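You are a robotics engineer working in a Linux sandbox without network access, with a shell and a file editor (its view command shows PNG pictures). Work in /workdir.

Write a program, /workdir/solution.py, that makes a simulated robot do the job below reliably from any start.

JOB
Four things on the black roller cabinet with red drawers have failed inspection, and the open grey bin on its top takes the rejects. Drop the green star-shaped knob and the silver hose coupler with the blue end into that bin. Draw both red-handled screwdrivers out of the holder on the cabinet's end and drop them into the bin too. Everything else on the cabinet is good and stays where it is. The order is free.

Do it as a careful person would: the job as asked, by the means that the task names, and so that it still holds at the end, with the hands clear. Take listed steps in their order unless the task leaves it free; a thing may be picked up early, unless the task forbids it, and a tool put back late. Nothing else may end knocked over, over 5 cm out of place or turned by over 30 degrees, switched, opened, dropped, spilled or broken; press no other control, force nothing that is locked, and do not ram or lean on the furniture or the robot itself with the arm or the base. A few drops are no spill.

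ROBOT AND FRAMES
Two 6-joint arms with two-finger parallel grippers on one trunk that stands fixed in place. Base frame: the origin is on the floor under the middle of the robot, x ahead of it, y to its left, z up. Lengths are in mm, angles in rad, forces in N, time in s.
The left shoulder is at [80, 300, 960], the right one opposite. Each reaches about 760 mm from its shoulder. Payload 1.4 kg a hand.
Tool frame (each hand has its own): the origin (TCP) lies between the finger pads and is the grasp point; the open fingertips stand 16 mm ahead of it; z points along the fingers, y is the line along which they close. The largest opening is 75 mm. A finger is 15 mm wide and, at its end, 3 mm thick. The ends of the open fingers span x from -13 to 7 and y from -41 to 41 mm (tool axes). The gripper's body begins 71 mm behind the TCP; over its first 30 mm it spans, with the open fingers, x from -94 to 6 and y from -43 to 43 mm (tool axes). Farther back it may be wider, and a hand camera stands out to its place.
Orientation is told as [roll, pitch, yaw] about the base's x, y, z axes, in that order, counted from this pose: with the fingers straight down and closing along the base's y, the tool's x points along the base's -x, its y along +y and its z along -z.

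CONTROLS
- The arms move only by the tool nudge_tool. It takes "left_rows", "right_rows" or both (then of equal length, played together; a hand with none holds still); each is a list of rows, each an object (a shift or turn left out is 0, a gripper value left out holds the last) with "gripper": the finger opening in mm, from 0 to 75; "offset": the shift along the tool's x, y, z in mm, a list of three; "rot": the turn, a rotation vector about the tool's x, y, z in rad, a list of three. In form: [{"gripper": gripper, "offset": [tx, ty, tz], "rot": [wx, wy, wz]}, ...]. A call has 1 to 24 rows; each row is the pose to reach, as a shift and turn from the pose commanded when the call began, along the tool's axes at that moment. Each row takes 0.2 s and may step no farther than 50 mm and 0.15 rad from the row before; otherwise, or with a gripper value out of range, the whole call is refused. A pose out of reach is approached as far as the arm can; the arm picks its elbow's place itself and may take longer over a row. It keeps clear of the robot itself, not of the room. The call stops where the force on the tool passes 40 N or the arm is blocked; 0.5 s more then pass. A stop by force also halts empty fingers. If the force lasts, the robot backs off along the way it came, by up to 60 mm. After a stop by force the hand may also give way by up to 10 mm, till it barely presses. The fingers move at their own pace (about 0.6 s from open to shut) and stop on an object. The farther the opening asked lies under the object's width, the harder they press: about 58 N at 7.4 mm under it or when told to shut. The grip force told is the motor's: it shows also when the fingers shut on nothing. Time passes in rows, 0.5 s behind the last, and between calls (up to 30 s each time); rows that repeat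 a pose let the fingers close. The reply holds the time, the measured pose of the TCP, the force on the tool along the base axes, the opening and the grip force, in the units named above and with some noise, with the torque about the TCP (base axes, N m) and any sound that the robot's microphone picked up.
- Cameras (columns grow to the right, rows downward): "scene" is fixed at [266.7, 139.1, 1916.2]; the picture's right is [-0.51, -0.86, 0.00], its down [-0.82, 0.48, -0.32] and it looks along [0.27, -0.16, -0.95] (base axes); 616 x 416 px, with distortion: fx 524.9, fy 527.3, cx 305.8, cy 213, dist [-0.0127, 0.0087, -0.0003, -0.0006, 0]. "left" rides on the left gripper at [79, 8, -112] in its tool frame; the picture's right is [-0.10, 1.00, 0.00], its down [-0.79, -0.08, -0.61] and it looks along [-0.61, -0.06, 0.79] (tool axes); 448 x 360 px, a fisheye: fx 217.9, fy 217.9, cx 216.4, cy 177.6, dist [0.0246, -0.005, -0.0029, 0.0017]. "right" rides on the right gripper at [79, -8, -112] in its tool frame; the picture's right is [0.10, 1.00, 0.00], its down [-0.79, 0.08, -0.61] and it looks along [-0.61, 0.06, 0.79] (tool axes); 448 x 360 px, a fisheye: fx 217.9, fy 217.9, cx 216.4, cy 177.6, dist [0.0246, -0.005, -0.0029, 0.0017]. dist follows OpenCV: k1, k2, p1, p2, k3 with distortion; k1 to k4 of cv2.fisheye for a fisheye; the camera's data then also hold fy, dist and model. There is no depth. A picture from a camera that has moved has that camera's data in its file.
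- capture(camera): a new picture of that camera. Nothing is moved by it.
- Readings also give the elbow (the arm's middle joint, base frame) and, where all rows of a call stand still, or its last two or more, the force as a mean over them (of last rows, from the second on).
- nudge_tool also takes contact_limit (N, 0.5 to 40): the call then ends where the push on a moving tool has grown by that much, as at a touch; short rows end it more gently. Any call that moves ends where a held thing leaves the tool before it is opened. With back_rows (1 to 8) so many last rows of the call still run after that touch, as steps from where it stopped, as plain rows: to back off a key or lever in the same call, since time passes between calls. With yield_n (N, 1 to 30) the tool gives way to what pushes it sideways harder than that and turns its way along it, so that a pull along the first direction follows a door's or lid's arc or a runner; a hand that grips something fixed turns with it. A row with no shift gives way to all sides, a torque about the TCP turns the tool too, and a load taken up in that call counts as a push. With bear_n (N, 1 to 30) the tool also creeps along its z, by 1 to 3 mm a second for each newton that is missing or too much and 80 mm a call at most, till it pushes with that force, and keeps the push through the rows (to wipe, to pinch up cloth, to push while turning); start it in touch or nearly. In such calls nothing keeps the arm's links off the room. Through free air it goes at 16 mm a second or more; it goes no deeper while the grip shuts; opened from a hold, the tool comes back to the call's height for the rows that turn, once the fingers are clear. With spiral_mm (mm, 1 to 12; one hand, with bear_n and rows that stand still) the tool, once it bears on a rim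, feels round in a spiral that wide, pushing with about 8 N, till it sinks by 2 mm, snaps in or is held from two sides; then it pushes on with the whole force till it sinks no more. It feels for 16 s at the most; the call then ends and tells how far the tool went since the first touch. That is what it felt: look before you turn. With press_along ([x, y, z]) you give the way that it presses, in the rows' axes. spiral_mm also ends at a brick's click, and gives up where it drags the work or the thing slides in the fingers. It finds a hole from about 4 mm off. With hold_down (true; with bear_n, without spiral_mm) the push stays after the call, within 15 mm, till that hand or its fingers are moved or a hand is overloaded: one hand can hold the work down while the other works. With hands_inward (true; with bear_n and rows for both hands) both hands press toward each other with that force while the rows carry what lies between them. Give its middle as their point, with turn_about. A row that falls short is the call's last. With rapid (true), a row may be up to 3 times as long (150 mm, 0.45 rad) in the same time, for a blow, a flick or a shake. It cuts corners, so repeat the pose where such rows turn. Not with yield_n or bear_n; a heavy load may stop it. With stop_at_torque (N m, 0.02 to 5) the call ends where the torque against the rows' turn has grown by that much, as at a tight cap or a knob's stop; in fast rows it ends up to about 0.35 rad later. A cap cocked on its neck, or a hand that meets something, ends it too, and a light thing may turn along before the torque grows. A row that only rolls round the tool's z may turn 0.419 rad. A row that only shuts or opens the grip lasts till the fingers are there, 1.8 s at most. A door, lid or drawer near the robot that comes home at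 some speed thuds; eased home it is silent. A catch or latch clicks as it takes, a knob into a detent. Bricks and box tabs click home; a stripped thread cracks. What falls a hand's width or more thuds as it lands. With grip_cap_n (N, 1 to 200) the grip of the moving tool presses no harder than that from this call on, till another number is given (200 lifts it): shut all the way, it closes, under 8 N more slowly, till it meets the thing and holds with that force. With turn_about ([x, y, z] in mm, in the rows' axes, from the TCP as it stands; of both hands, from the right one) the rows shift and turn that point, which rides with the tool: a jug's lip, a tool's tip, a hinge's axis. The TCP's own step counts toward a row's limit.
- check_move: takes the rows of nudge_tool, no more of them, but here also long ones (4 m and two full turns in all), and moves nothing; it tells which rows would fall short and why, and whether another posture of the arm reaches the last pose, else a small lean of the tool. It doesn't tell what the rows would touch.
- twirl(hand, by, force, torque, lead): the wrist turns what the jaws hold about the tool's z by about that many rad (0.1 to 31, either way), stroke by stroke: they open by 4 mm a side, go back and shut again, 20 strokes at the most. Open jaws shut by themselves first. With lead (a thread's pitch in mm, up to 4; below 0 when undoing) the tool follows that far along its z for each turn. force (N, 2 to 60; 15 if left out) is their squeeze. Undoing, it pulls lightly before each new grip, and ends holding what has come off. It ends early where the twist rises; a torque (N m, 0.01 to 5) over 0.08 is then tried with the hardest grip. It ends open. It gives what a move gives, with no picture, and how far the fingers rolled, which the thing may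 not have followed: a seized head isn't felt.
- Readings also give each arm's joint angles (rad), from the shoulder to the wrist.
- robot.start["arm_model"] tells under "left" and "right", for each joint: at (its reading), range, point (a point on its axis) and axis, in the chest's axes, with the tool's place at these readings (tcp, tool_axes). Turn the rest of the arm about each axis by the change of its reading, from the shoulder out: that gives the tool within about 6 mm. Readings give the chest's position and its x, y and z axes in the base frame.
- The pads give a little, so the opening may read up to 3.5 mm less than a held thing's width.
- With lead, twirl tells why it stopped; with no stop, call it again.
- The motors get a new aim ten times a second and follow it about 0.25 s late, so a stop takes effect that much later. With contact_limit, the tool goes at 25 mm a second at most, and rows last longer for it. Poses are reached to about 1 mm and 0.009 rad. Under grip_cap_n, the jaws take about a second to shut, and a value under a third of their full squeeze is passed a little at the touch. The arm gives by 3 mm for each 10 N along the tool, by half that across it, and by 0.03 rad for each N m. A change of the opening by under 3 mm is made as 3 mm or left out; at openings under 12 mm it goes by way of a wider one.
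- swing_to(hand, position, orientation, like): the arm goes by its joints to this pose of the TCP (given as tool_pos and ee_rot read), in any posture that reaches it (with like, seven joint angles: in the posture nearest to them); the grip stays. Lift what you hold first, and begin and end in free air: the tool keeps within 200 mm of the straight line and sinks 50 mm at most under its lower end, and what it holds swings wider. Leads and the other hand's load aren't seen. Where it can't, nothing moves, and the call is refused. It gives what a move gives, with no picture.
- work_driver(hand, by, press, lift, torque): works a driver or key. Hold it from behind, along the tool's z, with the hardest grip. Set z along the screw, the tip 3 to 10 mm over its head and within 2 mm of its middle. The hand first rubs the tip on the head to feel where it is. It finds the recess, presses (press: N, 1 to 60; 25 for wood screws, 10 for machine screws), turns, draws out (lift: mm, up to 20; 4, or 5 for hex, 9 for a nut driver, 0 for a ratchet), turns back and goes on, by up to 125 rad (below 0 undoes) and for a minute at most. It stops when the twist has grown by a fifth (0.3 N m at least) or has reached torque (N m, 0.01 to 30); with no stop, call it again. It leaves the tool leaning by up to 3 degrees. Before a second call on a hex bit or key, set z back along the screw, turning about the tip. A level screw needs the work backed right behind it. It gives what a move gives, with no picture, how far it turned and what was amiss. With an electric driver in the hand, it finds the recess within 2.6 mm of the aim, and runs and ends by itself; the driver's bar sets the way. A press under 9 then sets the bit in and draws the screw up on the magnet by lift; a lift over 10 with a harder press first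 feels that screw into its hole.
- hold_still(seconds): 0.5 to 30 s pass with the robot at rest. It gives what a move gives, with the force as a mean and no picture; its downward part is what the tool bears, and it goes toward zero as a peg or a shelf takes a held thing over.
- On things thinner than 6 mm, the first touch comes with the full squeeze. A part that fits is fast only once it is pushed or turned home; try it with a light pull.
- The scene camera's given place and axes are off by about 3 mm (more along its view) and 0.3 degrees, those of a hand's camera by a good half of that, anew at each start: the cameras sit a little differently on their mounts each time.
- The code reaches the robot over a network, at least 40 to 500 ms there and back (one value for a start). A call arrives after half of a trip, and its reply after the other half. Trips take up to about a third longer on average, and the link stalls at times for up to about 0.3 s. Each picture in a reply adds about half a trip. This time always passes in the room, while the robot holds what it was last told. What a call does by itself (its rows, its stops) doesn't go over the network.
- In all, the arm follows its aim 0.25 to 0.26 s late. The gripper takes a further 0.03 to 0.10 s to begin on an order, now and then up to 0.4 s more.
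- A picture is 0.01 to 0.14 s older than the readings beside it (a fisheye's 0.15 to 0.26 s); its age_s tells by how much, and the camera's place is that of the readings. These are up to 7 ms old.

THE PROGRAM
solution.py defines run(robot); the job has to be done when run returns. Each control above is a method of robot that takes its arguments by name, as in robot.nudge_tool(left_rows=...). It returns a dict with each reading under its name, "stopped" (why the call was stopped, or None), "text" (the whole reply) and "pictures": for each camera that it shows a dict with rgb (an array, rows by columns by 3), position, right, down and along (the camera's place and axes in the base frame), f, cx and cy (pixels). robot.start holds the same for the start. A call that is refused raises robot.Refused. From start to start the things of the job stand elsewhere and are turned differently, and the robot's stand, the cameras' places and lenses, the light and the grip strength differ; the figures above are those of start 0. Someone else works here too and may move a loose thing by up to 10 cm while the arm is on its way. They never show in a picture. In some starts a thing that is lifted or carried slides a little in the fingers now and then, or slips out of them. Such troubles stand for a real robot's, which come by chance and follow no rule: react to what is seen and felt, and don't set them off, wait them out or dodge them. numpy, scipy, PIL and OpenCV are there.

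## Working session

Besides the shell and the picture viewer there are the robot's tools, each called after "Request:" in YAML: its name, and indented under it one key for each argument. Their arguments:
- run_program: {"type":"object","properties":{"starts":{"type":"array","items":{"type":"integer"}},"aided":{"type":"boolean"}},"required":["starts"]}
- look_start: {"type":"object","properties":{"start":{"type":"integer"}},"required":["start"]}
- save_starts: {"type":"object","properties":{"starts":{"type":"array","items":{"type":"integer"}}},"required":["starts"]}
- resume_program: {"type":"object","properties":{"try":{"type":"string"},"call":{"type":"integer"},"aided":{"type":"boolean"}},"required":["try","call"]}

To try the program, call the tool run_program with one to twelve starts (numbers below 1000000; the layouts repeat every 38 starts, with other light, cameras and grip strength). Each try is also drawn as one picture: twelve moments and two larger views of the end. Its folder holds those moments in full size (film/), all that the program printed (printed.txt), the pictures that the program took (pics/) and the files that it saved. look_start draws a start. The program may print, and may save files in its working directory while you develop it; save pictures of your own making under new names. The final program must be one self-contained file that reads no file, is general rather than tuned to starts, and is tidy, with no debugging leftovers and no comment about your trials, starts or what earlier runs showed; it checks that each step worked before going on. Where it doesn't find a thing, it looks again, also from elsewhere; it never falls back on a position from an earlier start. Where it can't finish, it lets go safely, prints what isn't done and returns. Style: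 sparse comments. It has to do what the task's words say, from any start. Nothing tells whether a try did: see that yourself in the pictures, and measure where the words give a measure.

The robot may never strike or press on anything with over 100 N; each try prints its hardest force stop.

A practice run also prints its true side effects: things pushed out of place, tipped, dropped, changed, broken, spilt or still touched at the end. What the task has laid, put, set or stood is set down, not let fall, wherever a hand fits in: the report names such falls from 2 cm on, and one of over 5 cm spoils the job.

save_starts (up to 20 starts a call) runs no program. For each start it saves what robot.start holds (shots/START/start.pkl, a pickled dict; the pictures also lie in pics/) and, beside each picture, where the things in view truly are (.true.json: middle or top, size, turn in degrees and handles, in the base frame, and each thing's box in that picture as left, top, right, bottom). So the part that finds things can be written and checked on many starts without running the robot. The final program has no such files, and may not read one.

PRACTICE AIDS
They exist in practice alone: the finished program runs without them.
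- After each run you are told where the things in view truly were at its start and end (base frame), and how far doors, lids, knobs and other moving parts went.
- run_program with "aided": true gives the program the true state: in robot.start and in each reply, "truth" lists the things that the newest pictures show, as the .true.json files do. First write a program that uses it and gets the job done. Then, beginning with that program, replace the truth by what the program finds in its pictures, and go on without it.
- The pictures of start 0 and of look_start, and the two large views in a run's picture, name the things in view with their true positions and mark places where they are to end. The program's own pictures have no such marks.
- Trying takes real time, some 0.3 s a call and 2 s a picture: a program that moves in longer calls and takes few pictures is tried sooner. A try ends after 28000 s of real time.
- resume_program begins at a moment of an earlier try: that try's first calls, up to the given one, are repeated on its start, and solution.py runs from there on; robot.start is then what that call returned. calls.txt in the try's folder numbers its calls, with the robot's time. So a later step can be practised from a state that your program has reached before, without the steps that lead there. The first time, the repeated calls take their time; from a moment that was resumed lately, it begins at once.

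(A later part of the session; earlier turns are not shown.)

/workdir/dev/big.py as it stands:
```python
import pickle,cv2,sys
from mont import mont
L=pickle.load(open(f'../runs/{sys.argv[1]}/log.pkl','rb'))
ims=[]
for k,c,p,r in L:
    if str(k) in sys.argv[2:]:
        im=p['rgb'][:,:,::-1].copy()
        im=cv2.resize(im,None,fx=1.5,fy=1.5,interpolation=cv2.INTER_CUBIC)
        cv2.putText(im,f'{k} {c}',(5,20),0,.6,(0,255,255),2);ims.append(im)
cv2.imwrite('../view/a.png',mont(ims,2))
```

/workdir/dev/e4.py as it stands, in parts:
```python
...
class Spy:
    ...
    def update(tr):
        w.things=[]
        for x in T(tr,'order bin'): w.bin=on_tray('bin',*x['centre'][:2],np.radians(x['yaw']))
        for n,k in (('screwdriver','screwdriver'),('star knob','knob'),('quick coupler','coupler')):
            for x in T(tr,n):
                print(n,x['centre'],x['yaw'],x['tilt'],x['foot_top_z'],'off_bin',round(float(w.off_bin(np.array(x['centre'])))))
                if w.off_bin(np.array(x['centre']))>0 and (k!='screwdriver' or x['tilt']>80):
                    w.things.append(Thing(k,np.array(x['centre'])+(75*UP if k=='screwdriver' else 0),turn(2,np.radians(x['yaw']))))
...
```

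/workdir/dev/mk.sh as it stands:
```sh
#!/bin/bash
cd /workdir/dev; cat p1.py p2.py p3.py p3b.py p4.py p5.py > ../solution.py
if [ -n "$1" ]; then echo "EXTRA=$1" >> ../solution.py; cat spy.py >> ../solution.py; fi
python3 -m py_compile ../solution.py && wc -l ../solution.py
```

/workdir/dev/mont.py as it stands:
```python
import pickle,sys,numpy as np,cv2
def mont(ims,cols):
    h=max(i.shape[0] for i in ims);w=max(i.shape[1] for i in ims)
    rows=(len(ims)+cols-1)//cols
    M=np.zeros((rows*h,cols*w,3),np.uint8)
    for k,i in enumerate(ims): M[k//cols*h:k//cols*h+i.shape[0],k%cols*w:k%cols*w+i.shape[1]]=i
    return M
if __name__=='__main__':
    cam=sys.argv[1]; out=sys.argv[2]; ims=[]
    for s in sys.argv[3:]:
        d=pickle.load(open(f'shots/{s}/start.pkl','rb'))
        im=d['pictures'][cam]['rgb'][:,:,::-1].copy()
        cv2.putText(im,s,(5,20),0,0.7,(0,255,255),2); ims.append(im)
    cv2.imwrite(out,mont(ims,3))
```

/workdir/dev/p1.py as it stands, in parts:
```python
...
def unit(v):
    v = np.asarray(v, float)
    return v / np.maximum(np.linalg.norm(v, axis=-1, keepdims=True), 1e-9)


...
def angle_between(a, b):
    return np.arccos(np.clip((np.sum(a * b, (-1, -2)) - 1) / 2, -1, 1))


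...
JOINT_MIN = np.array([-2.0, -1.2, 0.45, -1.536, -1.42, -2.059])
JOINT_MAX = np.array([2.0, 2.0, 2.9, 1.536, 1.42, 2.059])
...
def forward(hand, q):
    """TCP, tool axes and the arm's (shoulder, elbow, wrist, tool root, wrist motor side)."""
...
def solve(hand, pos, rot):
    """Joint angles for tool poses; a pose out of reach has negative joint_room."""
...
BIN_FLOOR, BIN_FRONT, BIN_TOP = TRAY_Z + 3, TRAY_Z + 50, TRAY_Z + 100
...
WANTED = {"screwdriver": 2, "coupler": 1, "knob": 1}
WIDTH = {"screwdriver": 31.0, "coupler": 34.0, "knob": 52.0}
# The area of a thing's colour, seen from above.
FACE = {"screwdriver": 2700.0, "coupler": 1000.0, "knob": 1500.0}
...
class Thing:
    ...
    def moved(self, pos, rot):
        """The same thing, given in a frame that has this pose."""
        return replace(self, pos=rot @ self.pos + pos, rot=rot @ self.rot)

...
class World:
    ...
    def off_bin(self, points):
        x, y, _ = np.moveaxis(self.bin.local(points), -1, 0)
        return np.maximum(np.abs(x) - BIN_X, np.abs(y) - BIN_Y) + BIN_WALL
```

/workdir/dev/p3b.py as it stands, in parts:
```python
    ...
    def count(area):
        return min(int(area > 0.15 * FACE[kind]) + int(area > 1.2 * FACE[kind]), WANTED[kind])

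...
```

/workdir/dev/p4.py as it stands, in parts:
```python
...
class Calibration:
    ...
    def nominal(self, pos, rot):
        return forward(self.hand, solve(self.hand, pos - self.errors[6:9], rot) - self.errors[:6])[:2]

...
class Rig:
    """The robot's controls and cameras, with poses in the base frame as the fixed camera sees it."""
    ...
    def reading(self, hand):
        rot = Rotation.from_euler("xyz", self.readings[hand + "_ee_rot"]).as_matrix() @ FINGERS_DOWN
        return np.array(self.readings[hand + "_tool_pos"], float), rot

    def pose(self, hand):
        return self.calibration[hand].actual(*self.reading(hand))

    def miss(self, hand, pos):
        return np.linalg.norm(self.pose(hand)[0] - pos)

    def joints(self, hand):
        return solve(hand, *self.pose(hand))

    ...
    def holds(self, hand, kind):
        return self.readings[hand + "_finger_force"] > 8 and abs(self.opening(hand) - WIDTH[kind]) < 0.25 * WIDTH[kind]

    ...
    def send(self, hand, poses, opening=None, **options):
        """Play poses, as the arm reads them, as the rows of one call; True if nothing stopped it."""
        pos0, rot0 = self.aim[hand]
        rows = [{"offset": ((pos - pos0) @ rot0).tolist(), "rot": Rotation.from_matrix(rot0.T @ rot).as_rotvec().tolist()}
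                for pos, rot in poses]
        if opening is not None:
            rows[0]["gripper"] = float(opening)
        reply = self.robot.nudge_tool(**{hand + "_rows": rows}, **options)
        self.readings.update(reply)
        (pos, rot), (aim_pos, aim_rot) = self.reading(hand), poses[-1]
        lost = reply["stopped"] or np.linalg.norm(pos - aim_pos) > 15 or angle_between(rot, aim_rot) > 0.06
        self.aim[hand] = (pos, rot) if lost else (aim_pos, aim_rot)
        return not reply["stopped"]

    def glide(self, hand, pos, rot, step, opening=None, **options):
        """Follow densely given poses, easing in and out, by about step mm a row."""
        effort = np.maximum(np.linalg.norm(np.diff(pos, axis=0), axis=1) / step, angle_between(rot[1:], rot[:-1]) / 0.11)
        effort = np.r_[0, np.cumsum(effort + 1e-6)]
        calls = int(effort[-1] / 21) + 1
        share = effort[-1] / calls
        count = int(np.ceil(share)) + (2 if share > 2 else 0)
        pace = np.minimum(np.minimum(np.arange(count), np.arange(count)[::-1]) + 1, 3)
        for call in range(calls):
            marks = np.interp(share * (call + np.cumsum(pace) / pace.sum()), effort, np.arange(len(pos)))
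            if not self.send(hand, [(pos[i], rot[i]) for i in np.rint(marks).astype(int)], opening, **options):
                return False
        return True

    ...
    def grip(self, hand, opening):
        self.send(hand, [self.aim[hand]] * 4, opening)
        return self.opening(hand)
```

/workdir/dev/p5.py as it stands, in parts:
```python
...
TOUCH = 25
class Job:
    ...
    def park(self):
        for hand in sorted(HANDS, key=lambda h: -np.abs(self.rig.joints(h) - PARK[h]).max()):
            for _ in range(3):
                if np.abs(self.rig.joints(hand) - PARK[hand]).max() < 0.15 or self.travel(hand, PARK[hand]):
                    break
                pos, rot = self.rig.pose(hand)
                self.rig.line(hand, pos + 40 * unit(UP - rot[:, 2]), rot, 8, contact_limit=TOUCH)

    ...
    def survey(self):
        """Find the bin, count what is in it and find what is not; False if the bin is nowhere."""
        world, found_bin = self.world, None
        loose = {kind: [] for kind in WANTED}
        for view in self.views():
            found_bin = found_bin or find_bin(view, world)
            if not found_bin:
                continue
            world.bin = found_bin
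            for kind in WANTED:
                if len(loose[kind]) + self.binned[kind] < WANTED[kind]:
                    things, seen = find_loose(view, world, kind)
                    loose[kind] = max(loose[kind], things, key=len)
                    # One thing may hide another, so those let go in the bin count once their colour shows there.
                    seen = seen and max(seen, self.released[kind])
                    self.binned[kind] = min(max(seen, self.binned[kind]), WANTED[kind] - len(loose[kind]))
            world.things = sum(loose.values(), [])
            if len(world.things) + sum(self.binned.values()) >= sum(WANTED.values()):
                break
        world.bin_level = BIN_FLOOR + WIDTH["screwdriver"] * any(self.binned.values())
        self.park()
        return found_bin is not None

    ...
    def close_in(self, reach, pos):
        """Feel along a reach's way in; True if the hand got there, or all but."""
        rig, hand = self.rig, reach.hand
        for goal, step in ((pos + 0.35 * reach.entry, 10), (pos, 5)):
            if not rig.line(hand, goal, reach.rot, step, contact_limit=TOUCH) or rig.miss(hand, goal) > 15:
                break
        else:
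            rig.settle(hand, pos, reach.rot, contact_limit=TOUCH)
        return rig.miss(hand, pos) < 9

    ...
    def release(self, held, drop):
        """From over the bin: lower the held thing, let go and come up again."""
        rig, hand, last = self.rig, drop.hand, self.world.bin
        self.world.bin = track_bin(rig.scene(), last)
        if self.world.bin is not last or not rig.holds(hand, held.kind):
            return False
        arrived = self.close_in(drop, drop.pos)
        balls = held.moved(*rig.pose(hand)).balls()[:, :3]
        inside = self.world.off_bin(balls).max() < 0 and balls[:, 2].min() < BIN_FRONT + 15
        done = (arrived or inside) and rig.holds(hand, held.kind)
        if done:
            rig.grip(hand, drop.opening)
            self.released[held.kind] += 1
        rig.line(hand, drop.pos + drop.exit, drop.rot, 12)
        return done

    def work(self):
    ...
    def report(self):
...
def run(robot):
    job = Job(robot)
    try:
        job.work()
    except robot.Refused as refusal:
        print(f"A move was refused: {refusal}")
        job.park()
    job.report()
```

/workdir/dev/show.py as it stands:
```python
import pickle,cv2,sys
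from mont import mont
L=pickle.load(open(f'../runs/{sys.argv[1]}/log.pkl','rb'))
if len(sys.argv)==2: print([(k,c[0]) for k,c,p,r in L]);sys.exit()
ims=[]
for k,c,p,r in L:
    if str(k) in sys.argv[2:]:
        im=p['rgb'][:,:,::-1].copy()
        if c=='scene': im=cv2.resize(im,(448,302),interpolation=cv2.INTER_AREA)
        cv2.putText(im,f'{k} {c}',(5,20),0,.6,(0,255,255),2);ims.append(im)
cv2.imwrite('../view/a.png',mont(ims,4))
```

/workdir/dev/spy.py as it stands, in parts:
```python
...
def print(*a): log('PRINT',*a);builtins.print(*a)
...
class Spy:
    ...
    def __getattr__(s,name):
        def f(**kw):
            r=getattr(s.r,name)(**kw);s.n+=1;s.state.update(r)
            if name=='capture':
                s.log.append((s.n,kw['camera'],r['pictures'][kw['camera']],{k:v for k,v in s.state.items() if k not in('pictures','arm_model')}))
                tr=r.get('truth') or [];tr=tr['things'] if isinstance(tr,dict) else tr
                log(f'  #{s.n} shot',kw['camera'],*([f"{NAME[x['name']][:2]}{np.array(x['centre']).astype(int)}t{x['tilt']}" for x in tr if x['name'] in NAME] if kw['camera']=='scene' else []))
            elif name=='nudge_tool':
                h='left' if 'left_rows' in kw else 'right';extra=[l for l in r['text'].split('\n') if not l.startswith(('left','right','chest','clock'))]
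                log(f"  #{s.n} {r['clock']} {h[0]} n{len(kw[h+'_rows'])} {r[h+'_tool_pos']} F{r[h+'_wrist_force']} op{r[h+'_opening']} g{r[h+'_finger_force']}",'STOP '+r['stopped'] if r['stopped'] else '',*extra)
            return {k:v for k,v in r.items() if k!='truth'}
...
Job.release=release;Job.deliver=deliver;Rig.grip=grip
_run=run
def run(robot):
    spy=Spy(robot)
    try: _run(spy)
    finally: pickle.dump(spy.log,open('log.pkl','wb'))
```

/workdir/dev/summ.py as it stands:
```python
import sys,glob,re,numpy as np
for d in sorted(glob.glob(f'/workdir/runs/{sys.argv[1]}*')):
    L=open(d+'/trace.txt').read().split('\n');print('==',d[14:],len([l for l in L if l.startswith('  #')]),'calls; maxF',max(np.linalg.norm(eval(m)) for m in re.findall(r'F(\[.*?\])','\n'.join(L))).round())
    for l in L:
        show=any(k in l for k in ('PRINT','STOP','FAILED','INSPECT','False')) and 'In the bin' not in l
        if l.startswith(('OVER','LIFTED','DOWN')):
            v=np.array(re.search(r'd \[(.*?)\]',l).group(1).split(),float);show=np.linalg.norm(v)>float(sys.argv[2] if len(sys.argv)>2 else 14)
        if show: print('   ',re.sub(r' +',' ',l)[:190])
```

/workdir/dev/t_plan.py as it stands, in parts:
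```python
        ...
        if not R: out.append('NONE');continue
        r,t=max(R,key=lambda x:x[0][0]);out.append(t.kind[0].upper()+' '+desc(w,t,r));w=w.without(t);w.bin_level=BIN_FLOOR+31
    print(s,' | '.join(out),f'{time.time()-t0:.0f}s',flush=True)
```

```bash
cd /workdir/dev && ./mk.sh && grep -A62 "INSPECT kn\[525.5" ../runs/010_start17/trace.txt | grep -v shot | cut -c1-150 | tail -36; echo; grep -B4 -A2 "CLOSE_IN False" ../runs/010_start23/trace.txt | cut -c1-150; python3 show.py 010_start17
```

```text
1336 ../solution.py
OVER kn d [-3.6 -5.5 -0.8] own [-6.3 -1.9  1. ] z [1026.0, 1064.0] pred tip 869.0 tilt 18 pred 17.0
  #115 230.4 l n8 [558.5, -20.2, 1015.9] F[-2.0, 1.5, 1.4] op52.4 g52.7 
  #116 232.8 l n9 [570.7, -26.8, 1000.5] F[-2.1, 1.1, 3.1] op52.4 g53.1 
  #117 234.5 l n5 [574.3, -28.5, 999.9] F[-3.7, 2.1, 3.3] op52.4 g52.9 
  #118 236.2 l n5 [575.8, -28.7, 999.0] F[-7.6, 5.1, 2.4] op52.4 g52.4 
CLOSE_IN False [572.3 -16.2 980.3] [ 8.  -3.2 12.5] -13
  #119 238.5 l n8 [533.5, -5.0, 1016.7] F[-8.6, 5.7, -4.0] op52.4 g53.2 
RELEASE False kn[578.9 -19.7 971.4]ax[-0.3 -0.2  1. ]
  #120 240.4 l n5 [544.4, -11.5, 1048.5] F[0.1, 0.3, -2.2] op52.4 g53.1 
OVER kn d [-3.  -5.5 -1.7] own [-6.1 -2.3 -0. ] z [1014.0, 1049.0] pred tip 857.0 tilt 17 pred 17.0
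  #124 244.4 l n7 [556.2, -18.6, 1020.5] F[-3.0, 2.3, -2.1] op52.4 g52.7 
  #125 247.1 l n10 [568.3, -26.8, 1000.9] F[0.2, -0.1, 1.6] op52.4 g52.6 
  #126 248.8 l n5 [571.5, -28.1, 1000.5] F[-3.5, 1.6, 2.4] op52.4 g52.6 
  #127 250.4 l n5 [574.5, -29.1, 999.9] F[-7.1, 5.8, 2.3] op52.4 g53.4 
CLOSE_IN False [572.3 -16.2 980.3] [ 6.6 -3.5 13.4] -13
  #128 252.8 l n8 [537.9, -6.5, 1017.0] F[-8.3, 6.6, -6.3] op52.4 g52.9 
RELEASE False kn[578.9 -19.7 971.4]ax[-0.3 -0.2  1. ]
  #129 254.0 l n2 [542.6, -9.4, 1049.5] F[-0.1, 1.3, -2.6] op52.4 g52.5 
OVER kn d [-3.2 -5.6 -1.7] own [-6.3 -2.3  0.1] z [1015.0, 1051.0] pred tip 858.0 tilt 17 pred 17.0
  #133 257.4 l n7 [558.6, -19.6, 1025.5] F[2.1, -1.7, 1.8] op52.4 g52.7 
  #134 260.2 l n11 [570.2, -26.3, 1000.3] F[-12.1, 8.0, -2.7] op52.4 g52.7 
  #135 261.9 l n5 [571.0, -28.2, 1000.3] F[-1.0, 1.5, 3.2] op52.4 g53.0 
  #136 263.6 l n5 [574.0, -29.4, 1000.1] F[-4.0, 3.6, 4.3] op52.4 g52.9 
CLOSE_IN False [572.3 -16.2 980.3] [ 6.1 -3.9 13.6] -13
  #137 265.9 l n8 [538.7, -6.2, 1017.8] F[-2.4, 2.7, -3.1] op52.4 g53.3 
RELEASE False kn[578.9 -19.7 971.4]ax[-0.3 -0.2  1. ]
  #138 267.1 l n2 [542.7, -9.6, 1047.0] F[-0.8, 1.3, -2.5] op52.4 g53.3 
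OVER kn d [-3.2 -5.4 -2.2] own [-6.3 -2.1 -0.4] z [1013.0, 1048.0] pred tip 855.0 tilt 17 pred 17.0
  #142 270.5 l n7 [557.7, -20.5, 1022.0] F[2.6, -0.7, 1.0] op52.4 g53.6 
  #143 273.2 l n10 [567.0, -26.2, 1000.6] F[-3.5, 2.9, -0.1] op52.4 g52.4 
  #144 274.9 l n5 [572.4, -28.3, 1000.7] F[-0.3, 0.3, 2.6] op52.4 g52.8 
  #145 276.5 l n5 [574.7, -28.3, 1000.3] F[-2.9, 3.2, 3.0] op52.4 g53.3 
CLOSE_IN False [572.3 -16.2 980.3] [ 6.8 -2.8 13.8] -13
  #146 278.8 l n8 [538.6, -5.3, 1021.4] F[-10.3, 7.2, -6.8] op52.4 g53.4 
RELEASE False kn[578.9 -19.7 971.4]ax[-0.3 -0.2  1. ]
  #147 281.1 l n7 [510.5, -32.0, 1045.4] F[8.4, -4.7, 3.8] op52.4 g52.1 

  #37 shot scene co[475 -31 932]t0 bi[600  37 950]t0 kn[456 125 910]t0 sc[ 591   28 1065]t134 sc[519 305 910]t90
OVER sc d [ 4.1 -0.8 -3.9] own [ 1.1  4.3 -3.6] z [998.0, 1133.0] pred tip 1023.0 tilt 134 pred 65.0
  #38 shot scene co[475 -31 932]t0 bi[600  37 950]t0 kn[456 125 910]t0 sc[ 591   28 1065]t134 sc[519 305 910]t90
  #39 94.4 l n9 [571.4, 83.0, 1028.2] F[3.4, -1.7, -0.3] op30.2 g54.9 
CLOSE_IN False [566.7  88.2 999.8] [ 0.3 -0.6 19.1] -27
  #40 shot scene co[475 -31 932]t0 bi[600  37 950]t0 kn[456 125 910]t0 sc[596  27 979]t135 sc[519 305 910]t90
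DOWN sc d [ 4.9 -0.2 -3.9] own [ 1.9  5.  -3.3] z [910.0, 1047.0] pred tip 935.0 tilt 135 pred 64.0
--
  #56 shot scene co[475 -31 932]t0 bi[602  39 950]t0 kn[456 125 910]t0 sc[627  64 916]t45 sc[ 597   33 1062]t152
OVER sc d [ 6.  -0.5 -4.4] own [ 5.   3.8 -4. ] z [998.0, 1127.0] pred tip 1019.0 tilt 152 pred 65.0
  #57 shot scene co[475 -31 932]t0 bi[602  39 950]t0 kn[456 125 910]t0 sc[627  64 916]t45 sc[ 597   33 1062]t152
  #58 133.4 l n9 [575.7, 85.1, 1027.4] F[7.0, -1.3, 0.9] op32.8 g54.9 
CLOSE_IN False [571.6  89.1 995.7] [-0.7 -1.3 22. ] -26
  #59 shot scene co[475 -31 932]t0 bi[602  39 950]t0 kn[456 125 910]t0 sc[627  64 916]t45 sc[598  28 981]t153
DOWN sc d [ 6.7  0.3 -5.3] own [ 5.8  4.9 -3.8] z [917.0, 1045.0] pred tip 939.0 tilt 153 pred 65.0
[(5, 's'), (6, 's'), (7, 's'), (9, 'l'), (12, 'l'), (16, 'l'), (19, 'r'), (21, 'r'), (24, 'r'), (27, 's'), (29, 'l'), (36, 'l'), (37, 's'), (40, 'l'), (41, 's'), (42, 's'), (45, 's'), (50, 's'), (52, 'l'), (59, 'l'), (60, 's'), (62, 'l'), (63, 's'), (64, 's'), (67, 's'), (71, 's'), (73, 'l'), (80, 'l'), (81, 's'), (83, 'l'), (84, 's'), (85, 's'), (88, 's'), (92, 's'), (94, 'l'), (101, 's'), (103, 'l'), (109, 'l'), (110, 's'), (112, 'l'), (113, 's'), (114, 's'), (121, 'l'), (122, 's'), (123, 's'), (130, 'l'), (131, 's'), (132, 's'), (139, 'l'), (140, 's'), (141, 's'), (148, 'l'), (149, 's'), (150, 's'), (159, 's'), (161, 'l'), (167, 'l'), (168, 's'), (170, 'l'), (171, 's'), (172, 's'), (177, 's'), (181, 's')]
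```

```bash
cd /workdir/dev && python3 big.py 010_start17 101 112 114 181; grep -E "#(101|114|123|141|159|181) " ../runs/010_start17/trace.txt | cut -c1-200; grep -E "RELEASE|CHOOSE" ../runs/010_start17/trace.txt | tail -3
```

```text
  #101 shot scene co[562 -60 936]t0 bi[571 -31 950]t0 kn[524  99 910]t0 sc[604 -71 916]t3 sc[545  -1 916]t135
  #114 shot scene co[562 -60 936]t0 bi[571 -31 950]t0 kn[ 549   -7 1045]t18 sc[604 -71 916]t3 sc[545  -1 916]t135
  #123 shot scene co[562 -60 936]t0 bi[571 -31 950]t0 kn[ 552  -11 1032]t17 sc[605 -72 916]t3 sc[545  -1 916]t135
  #141 shot scene co[563 -61 936]t0 bi[571 -31 950]t0 kn[ 550   -9 1030]t17 sc[605 -72 916]t3 sc[545  -1 916]t135
  #159 shot scene co[565 -62 936]t0 bi[571 -31 950]t0 kn[524 101 910]t0 sc[606 -73 916]t3 sc[545  -1 916]t135
  #181 shot scene co[565 -69 936]t0 bi[571 -31 950]t0 kn[588 -23 914]t0 sc[608 -76 916]t3 sc[545  -1 916]t135
RELEASE False kn[547.7 -44.8 955.6]
CHOOSE ('kn[526.  106.3 910. ]', 'left', array([523.2, 111.6, 920. ]), array([ 0.3, -0.5, -0.8]), -7)
RELEASE True kn[579.1 -19.9 971.7]ax[-0.3 -0.1  0.9]
```

View /workdir/view/a.png

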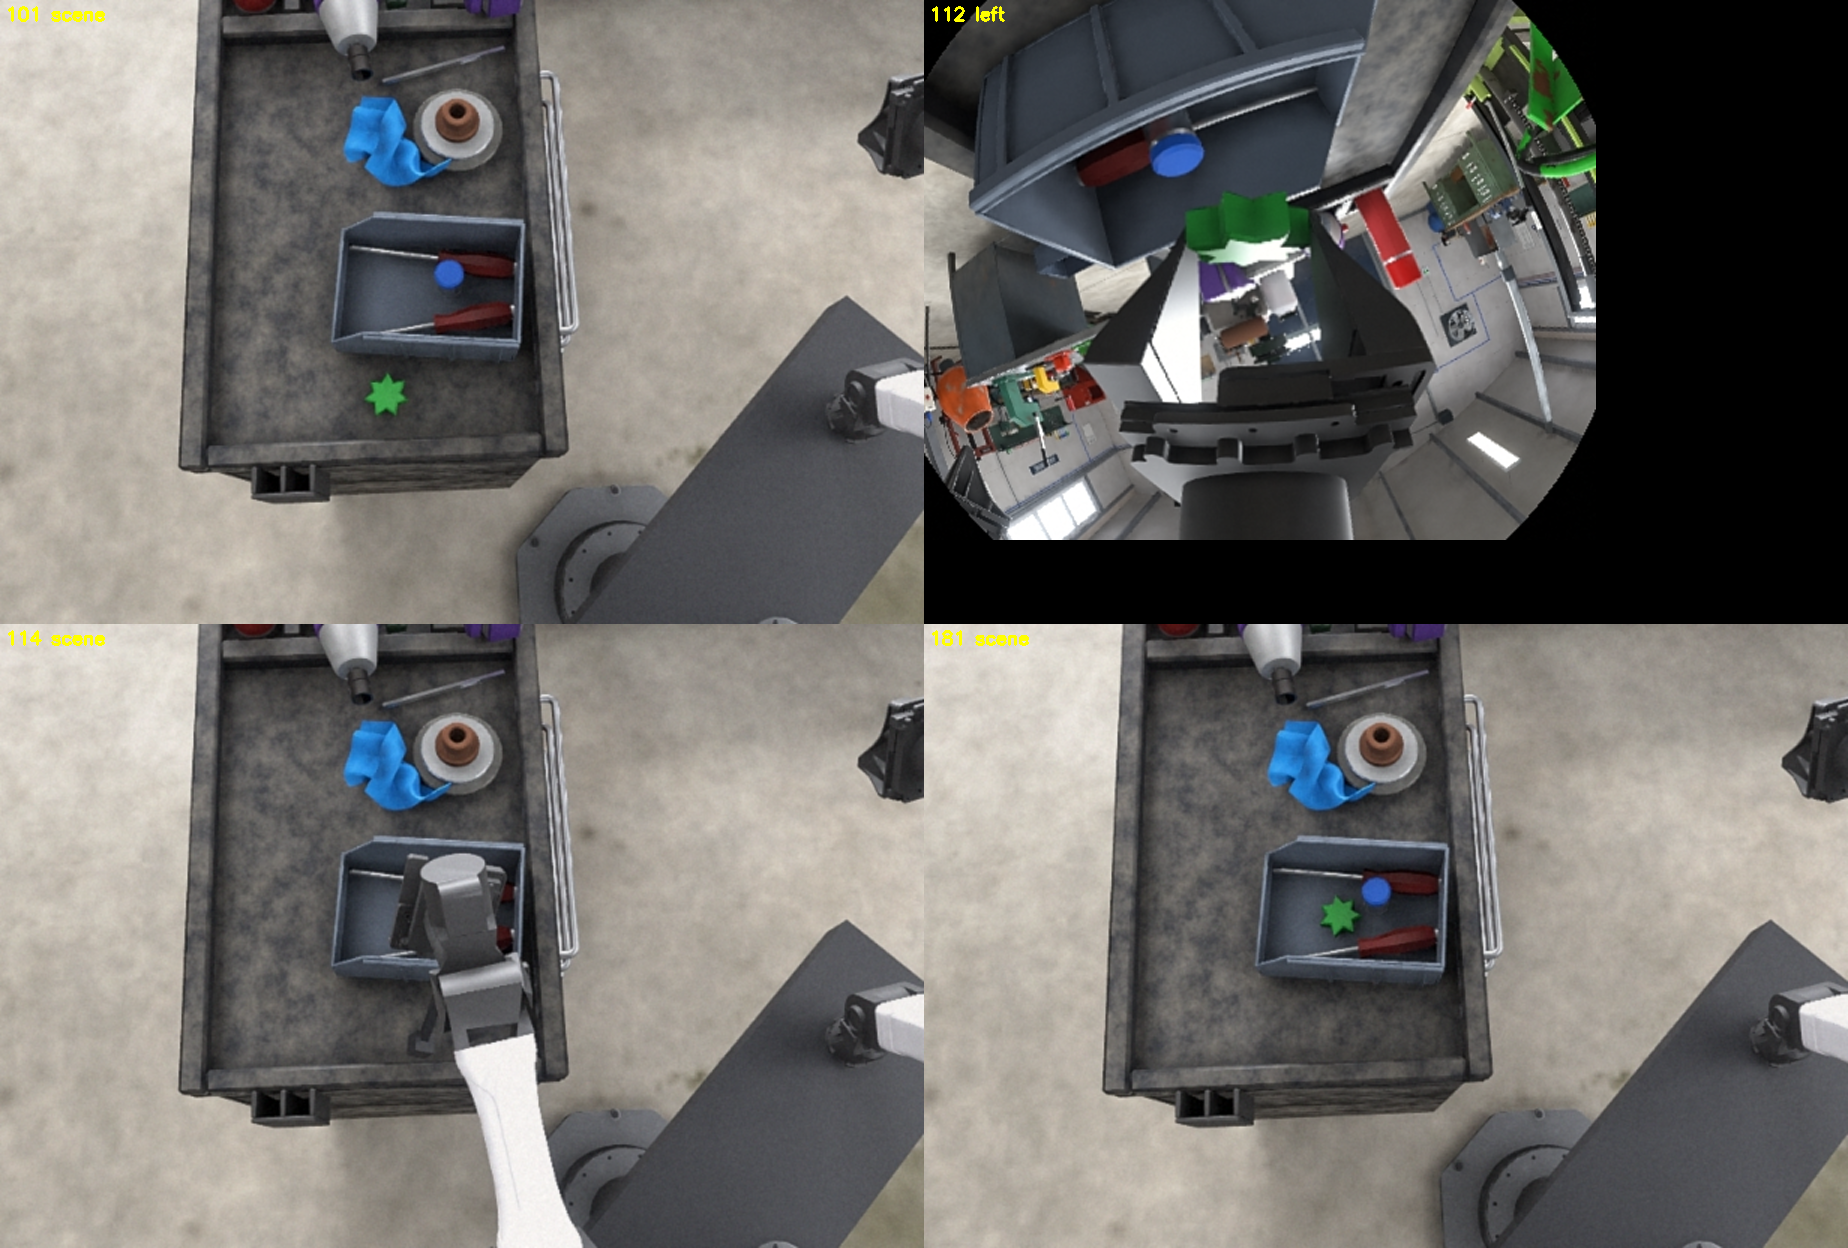

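```bash
cd /workdir/dev && cat > sub.py <<'E'
def sub(f,old,new):
    s=open(f).read();assert s.count(old)==1,(f,old);open(f,'w').write(s.replace(old,new))
E
python3 - <<'E'
from sub import sub
sub('p4.py','''as the rows of one call; True if nothing stopped it."""''','''as the rows of one call; True if it ran to its end."""''')
sub('p4.py','''        reply = self.robot.nudge_tool(**{hand + "_rows": rows}, **options)
        self.readings.update(reply)
        (pos, rot), (aim_pos, aim_rot) = self.reading(hand), poses[-1]
        lost = reply["stopped"] or np.linalg.norm(pos - aim_pos) > 15 or angle_between(rot, aim_rot) > 0.06
        self.aim[hand] = (pos, rot) if lost else (aim_pos, aim_rot)
        return not reply["stopped"]
''','''        try:
            reply = self.robot.nudge_tool(**{hand + "_rows": rows}, **options)
        except self.robot.Refused as refusal:
            print(f"A move was refused: {refusal}")
            return False
        self.readings.update(reply)
        (pos, rot), (aim_pos, aim_rot) = self.reading(hand), poses[-1]
        short = np.linalg.norm(pos - aim_pos) > 15 or angle_between(rot, aim_rot) > 0.06
        ended = reply["stopped"] or short and "out of reach" in reply["text"]
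        self.aim[hand] = (pos, rot) if ended or short else (aim_pos, aim_rot)
        return not ended
''')
sub('p4.py','''by about step mm a row."""
''','''by about step mm a row."""
        pos, rot, _ = forward(hand, np.clip(solve(hand, pos, rot), JOINT_MIN, JOINT_MAX))
''')
sub('p5.py''','''            if not rig.line(hand, goal, reach.rot, step, contact_limit=TOUCH) or rig.miss(hand, goal) > 15:
                break
''','''            free = rig.line(hand, goal, reach.rot, step, contact_limit=TOUCH)
            if not free or (rig.pose(hand)[0] - goal) @ unit(reach.entry) > 16:
                break
''')
sub('p5.py','''        world.bin_level = BIN_FLOOR + WIDTH["screwdriver"] * any(self.binned.values())
''','''        world.bin_level = BIN_FLOOR + max([0] + [HEAP[kind] for kind in WANTED if self.released[kind]])
''')
sub('p1.py','''# The area of''','''HEAP = {"screwdriver": 31.0, "coupler": 60.0, "knob": 31.0}
# The area of''')
sub('p5.py','''        arrived = self.close_in(drop, drop.pos)
        balls = held.moved(*rig.pose(hand)).balls()[:, :3]
        inside = self.world.off_bin(balls).max() < 0 and balls[:, 2].min() < BIN_FRONT + 15
        done = (arrived or inside) and rig.holds(hand, held.kind)
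        if done:
            rig.grip(hand, drop.opening)
            self.released[held.kind] += 1
''','''        arrived = self.close_in(drop, drop.pos)
        inside = self.world.off_bin(held.moved(*rig.pose(hand)).balls()[:, :3]).max() < 0
        done = (arrived or inside and rig.miss(hand, drop.pos) < 25) and rig.holds(hand, held.kind)
        if done:
            rig.grip(hand, drop.opening)
            self.released[held.kind] += 1
        else:
            self.world.bin_level += 15
''')
sub('p5.py','''    job = Job(robot)
    try:
        job.work()
    except robot.Refused as refusal:
        print(f"A move was refused: {refusal}")
        job.park()
    job.report()
''','''    job = Job(robot)
    job.work()
    job.report()
''')
sub('spy.py','''if not l.startswith(('left','right','chest','clock'))]''','''if not l.startswith(('left_','right_','left joints','right joints','chest','clock','stops so far'))]''')
sub('spy.py','''_run=run
''','''_line=Rig.line
def line(rig,hand,pos,rot,step,opening=None,**o):
    p0=rig.reading(hand)[0];lag0=p0-rig.aim[hand][0];r=_line(rig,hand,pos,rot,step,opening,**o)
    goal=rig.calibration[hand].nominal(pos,rot)[0];LAGS.append((step,r,goal-p0,lag0,rig.reading(hand)[0]-goal,rig.joints(hand)));return r
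Rig.line=line;LAGS=[]
_run=run
''')
sub('spy.py','''    finally: pickle.dump(spy.log,open('log.pkl','wb'))''','''    finally: pickle.dump(spy.log,open('log.pkl','wb'));pickle.dump(LAGS,open('lags.pkl','wb'))''')
sub('summ.py',"'INSPECT','False')","'INSPECT','False','reach')")
E
sed -i 's/w.bin_level=BIN_FLOOR+31/w.bin_level=max(w.bin_level,BIN_FLOOR+HEAP[t.kind])/' t_plan.py; python3 t_plan.py | sed 's/.*yz[0-9.]* | //' | paste - - ; ./mk.sh 1; du -sh ../runs; df -h /workdir | tail -1
```

```text
C l g-3 d-12 pit60 z988 | K l g-18 d-7 pit65 z994 2s	C r g-3 d-7 pit66 z977 | K l g-8 d-5 pit70 z991 2s
C r g-5 d-10 pit54 z977 | K l g-9 d-8 pit60 z1000 3s	C l g-2 d-6 pit66 z977 | K l g-6 d-5 pit55 z986 2s
C r g-1 d-8 pit72 z976 | K r g-1 d-6 pit80 z994 3s	C r g-1 d-10 pit72 z976 | K l g-6 d-10 pit75 z996 2s
K l g-3 d-6 pit70 z962 | C r g-9 d-16 pit66 z1000 4s	C r g-1 d-5 pit78 z975 | K l g-3 d-5 pit60 z988 3s
K l g-6 d-18 pit60 z988 | C r g-26 d-17 pit54 z990 3s	C r g-19 d-3 pit42 z978 | K l g-17 d-11 pit60 z1004 2s
C r g-1 d-8 pit72 z976 | K l g-2 d-5 pit65 z989 3s	C r g-1 d-5 pit72 z976 | K l g-17 d-5 pit70 z991 3s
C r g-2 d-11 pit66 z975 | NONE 2s	C r g-1 d-8 pit78 z975 | K l g-1 d-8 pit75 z995 3s
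K r g-0 d-12 pit80 z976 | C l g-33 d-6 pit24 z978 5s	C r g-2 d-11 pit66 z974 | K l g-11 d-11 pit60 z1004 2s
C r g-3 d-7 pit66 z977 | K l g-9 d-10 pit65 z994 2s	C l g-2 d-6 pit66 z977 | K l g-8 d-5 pit60 z988 2s
C r g-2 d-11 pit66 z987 | K l g-2 d-8 pit70 z995 2s	C r g-1 d-16 pit72 z999 | K l g-9 d-8 pit65 z994 3s
C r g-1 d-12 pit72 z976 | K l g-2 d-6 pit65 z994 2s	K l g-3 d-18 pit65 z977 | C r g-23 d-5 pit36 z978 3s
C r g-2 d-6 pit66 z977 | K l g-18 d-5 pit55 z986 3s	C l g-7 d-6 pit48 z978 | K l g-5 d-7 pit60 z988 2s
C r g-3 d-5 pit66 z977 | K l g-6 d-5 pit55 z986 2s	C l g-1 d-5 pit72 z976 | K l g-3 d-5 pit85 z995 2s
K l g-3 d-7 pit65 z960 | C r g-1 d-8 pit72 z976 3s	C r g-5 d-6 pit54 z978 | K l g-24 d-6 pit70 z995 2s
K r g-9 d-13 pit55 z972 | C r g-14 d-12 pit66 z968 4s	C r g-3 d-10 pit60 z977 | K l g-3 d-6 pit60 z992 2s
C r g-1 d-8 pit72 z976 | K l g-17 d-7 pit60 z988 2s	C r g-1 d-10 pit72 z976 | K l g-10 d-9 pit70 z991 2s
C r g-4 d-8 pit60 z977 | K l g-11 d-8 pit65 z989 1s	C l g-2 d-5 pit72 z976 | K l g-4 d-5 pit60 z988 2s
K l g-1 d-11 pit80 z965 | C r g-7 d-9 pit66 z977 3s	K r g-3 d-11 pit65 z971 | C r g-1 d-14 pit72 z986 3s
C r g-3 d-5 pit66 z977 | K r g-14 d-5 pit60 z988 3s	C l g-4 d-5 pit60 z977 | K l g-11 d-5 pit75 z992 3s
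1407 ../solution.py
1.7G	../runs
/dev/vda        252G  3.1G   79G   4% /
```

```bash
cd /workdir/dev && python3 - <<'E'
from sub import sub
sub('p4.py','''        short = np.linalg.norm(pos - aim_pos) > 15 or angle_between(rot, aim_rot) > 0.06
        ended = reply["stopped"] or short and "out of reach" in reply["text"]
        self.aim[hand] = (pos, rot) if ended or short else (aim_pos, aim_rot)
        return not ended
''','''        lag = max(np.linalg.norm(pos - aim_pos), 250 * angle_between(rot, aim_rot))
        ended = reply["stopped"] or lag > (15 if "out of reach" in reply["text"] else 40)
        self.aim[hand] = (pos, rot) if ended else (aim_pos, aim_rot)
        return not ended
''')
E
./mk.sh 1
```

```text
1407 ../solution.py
```

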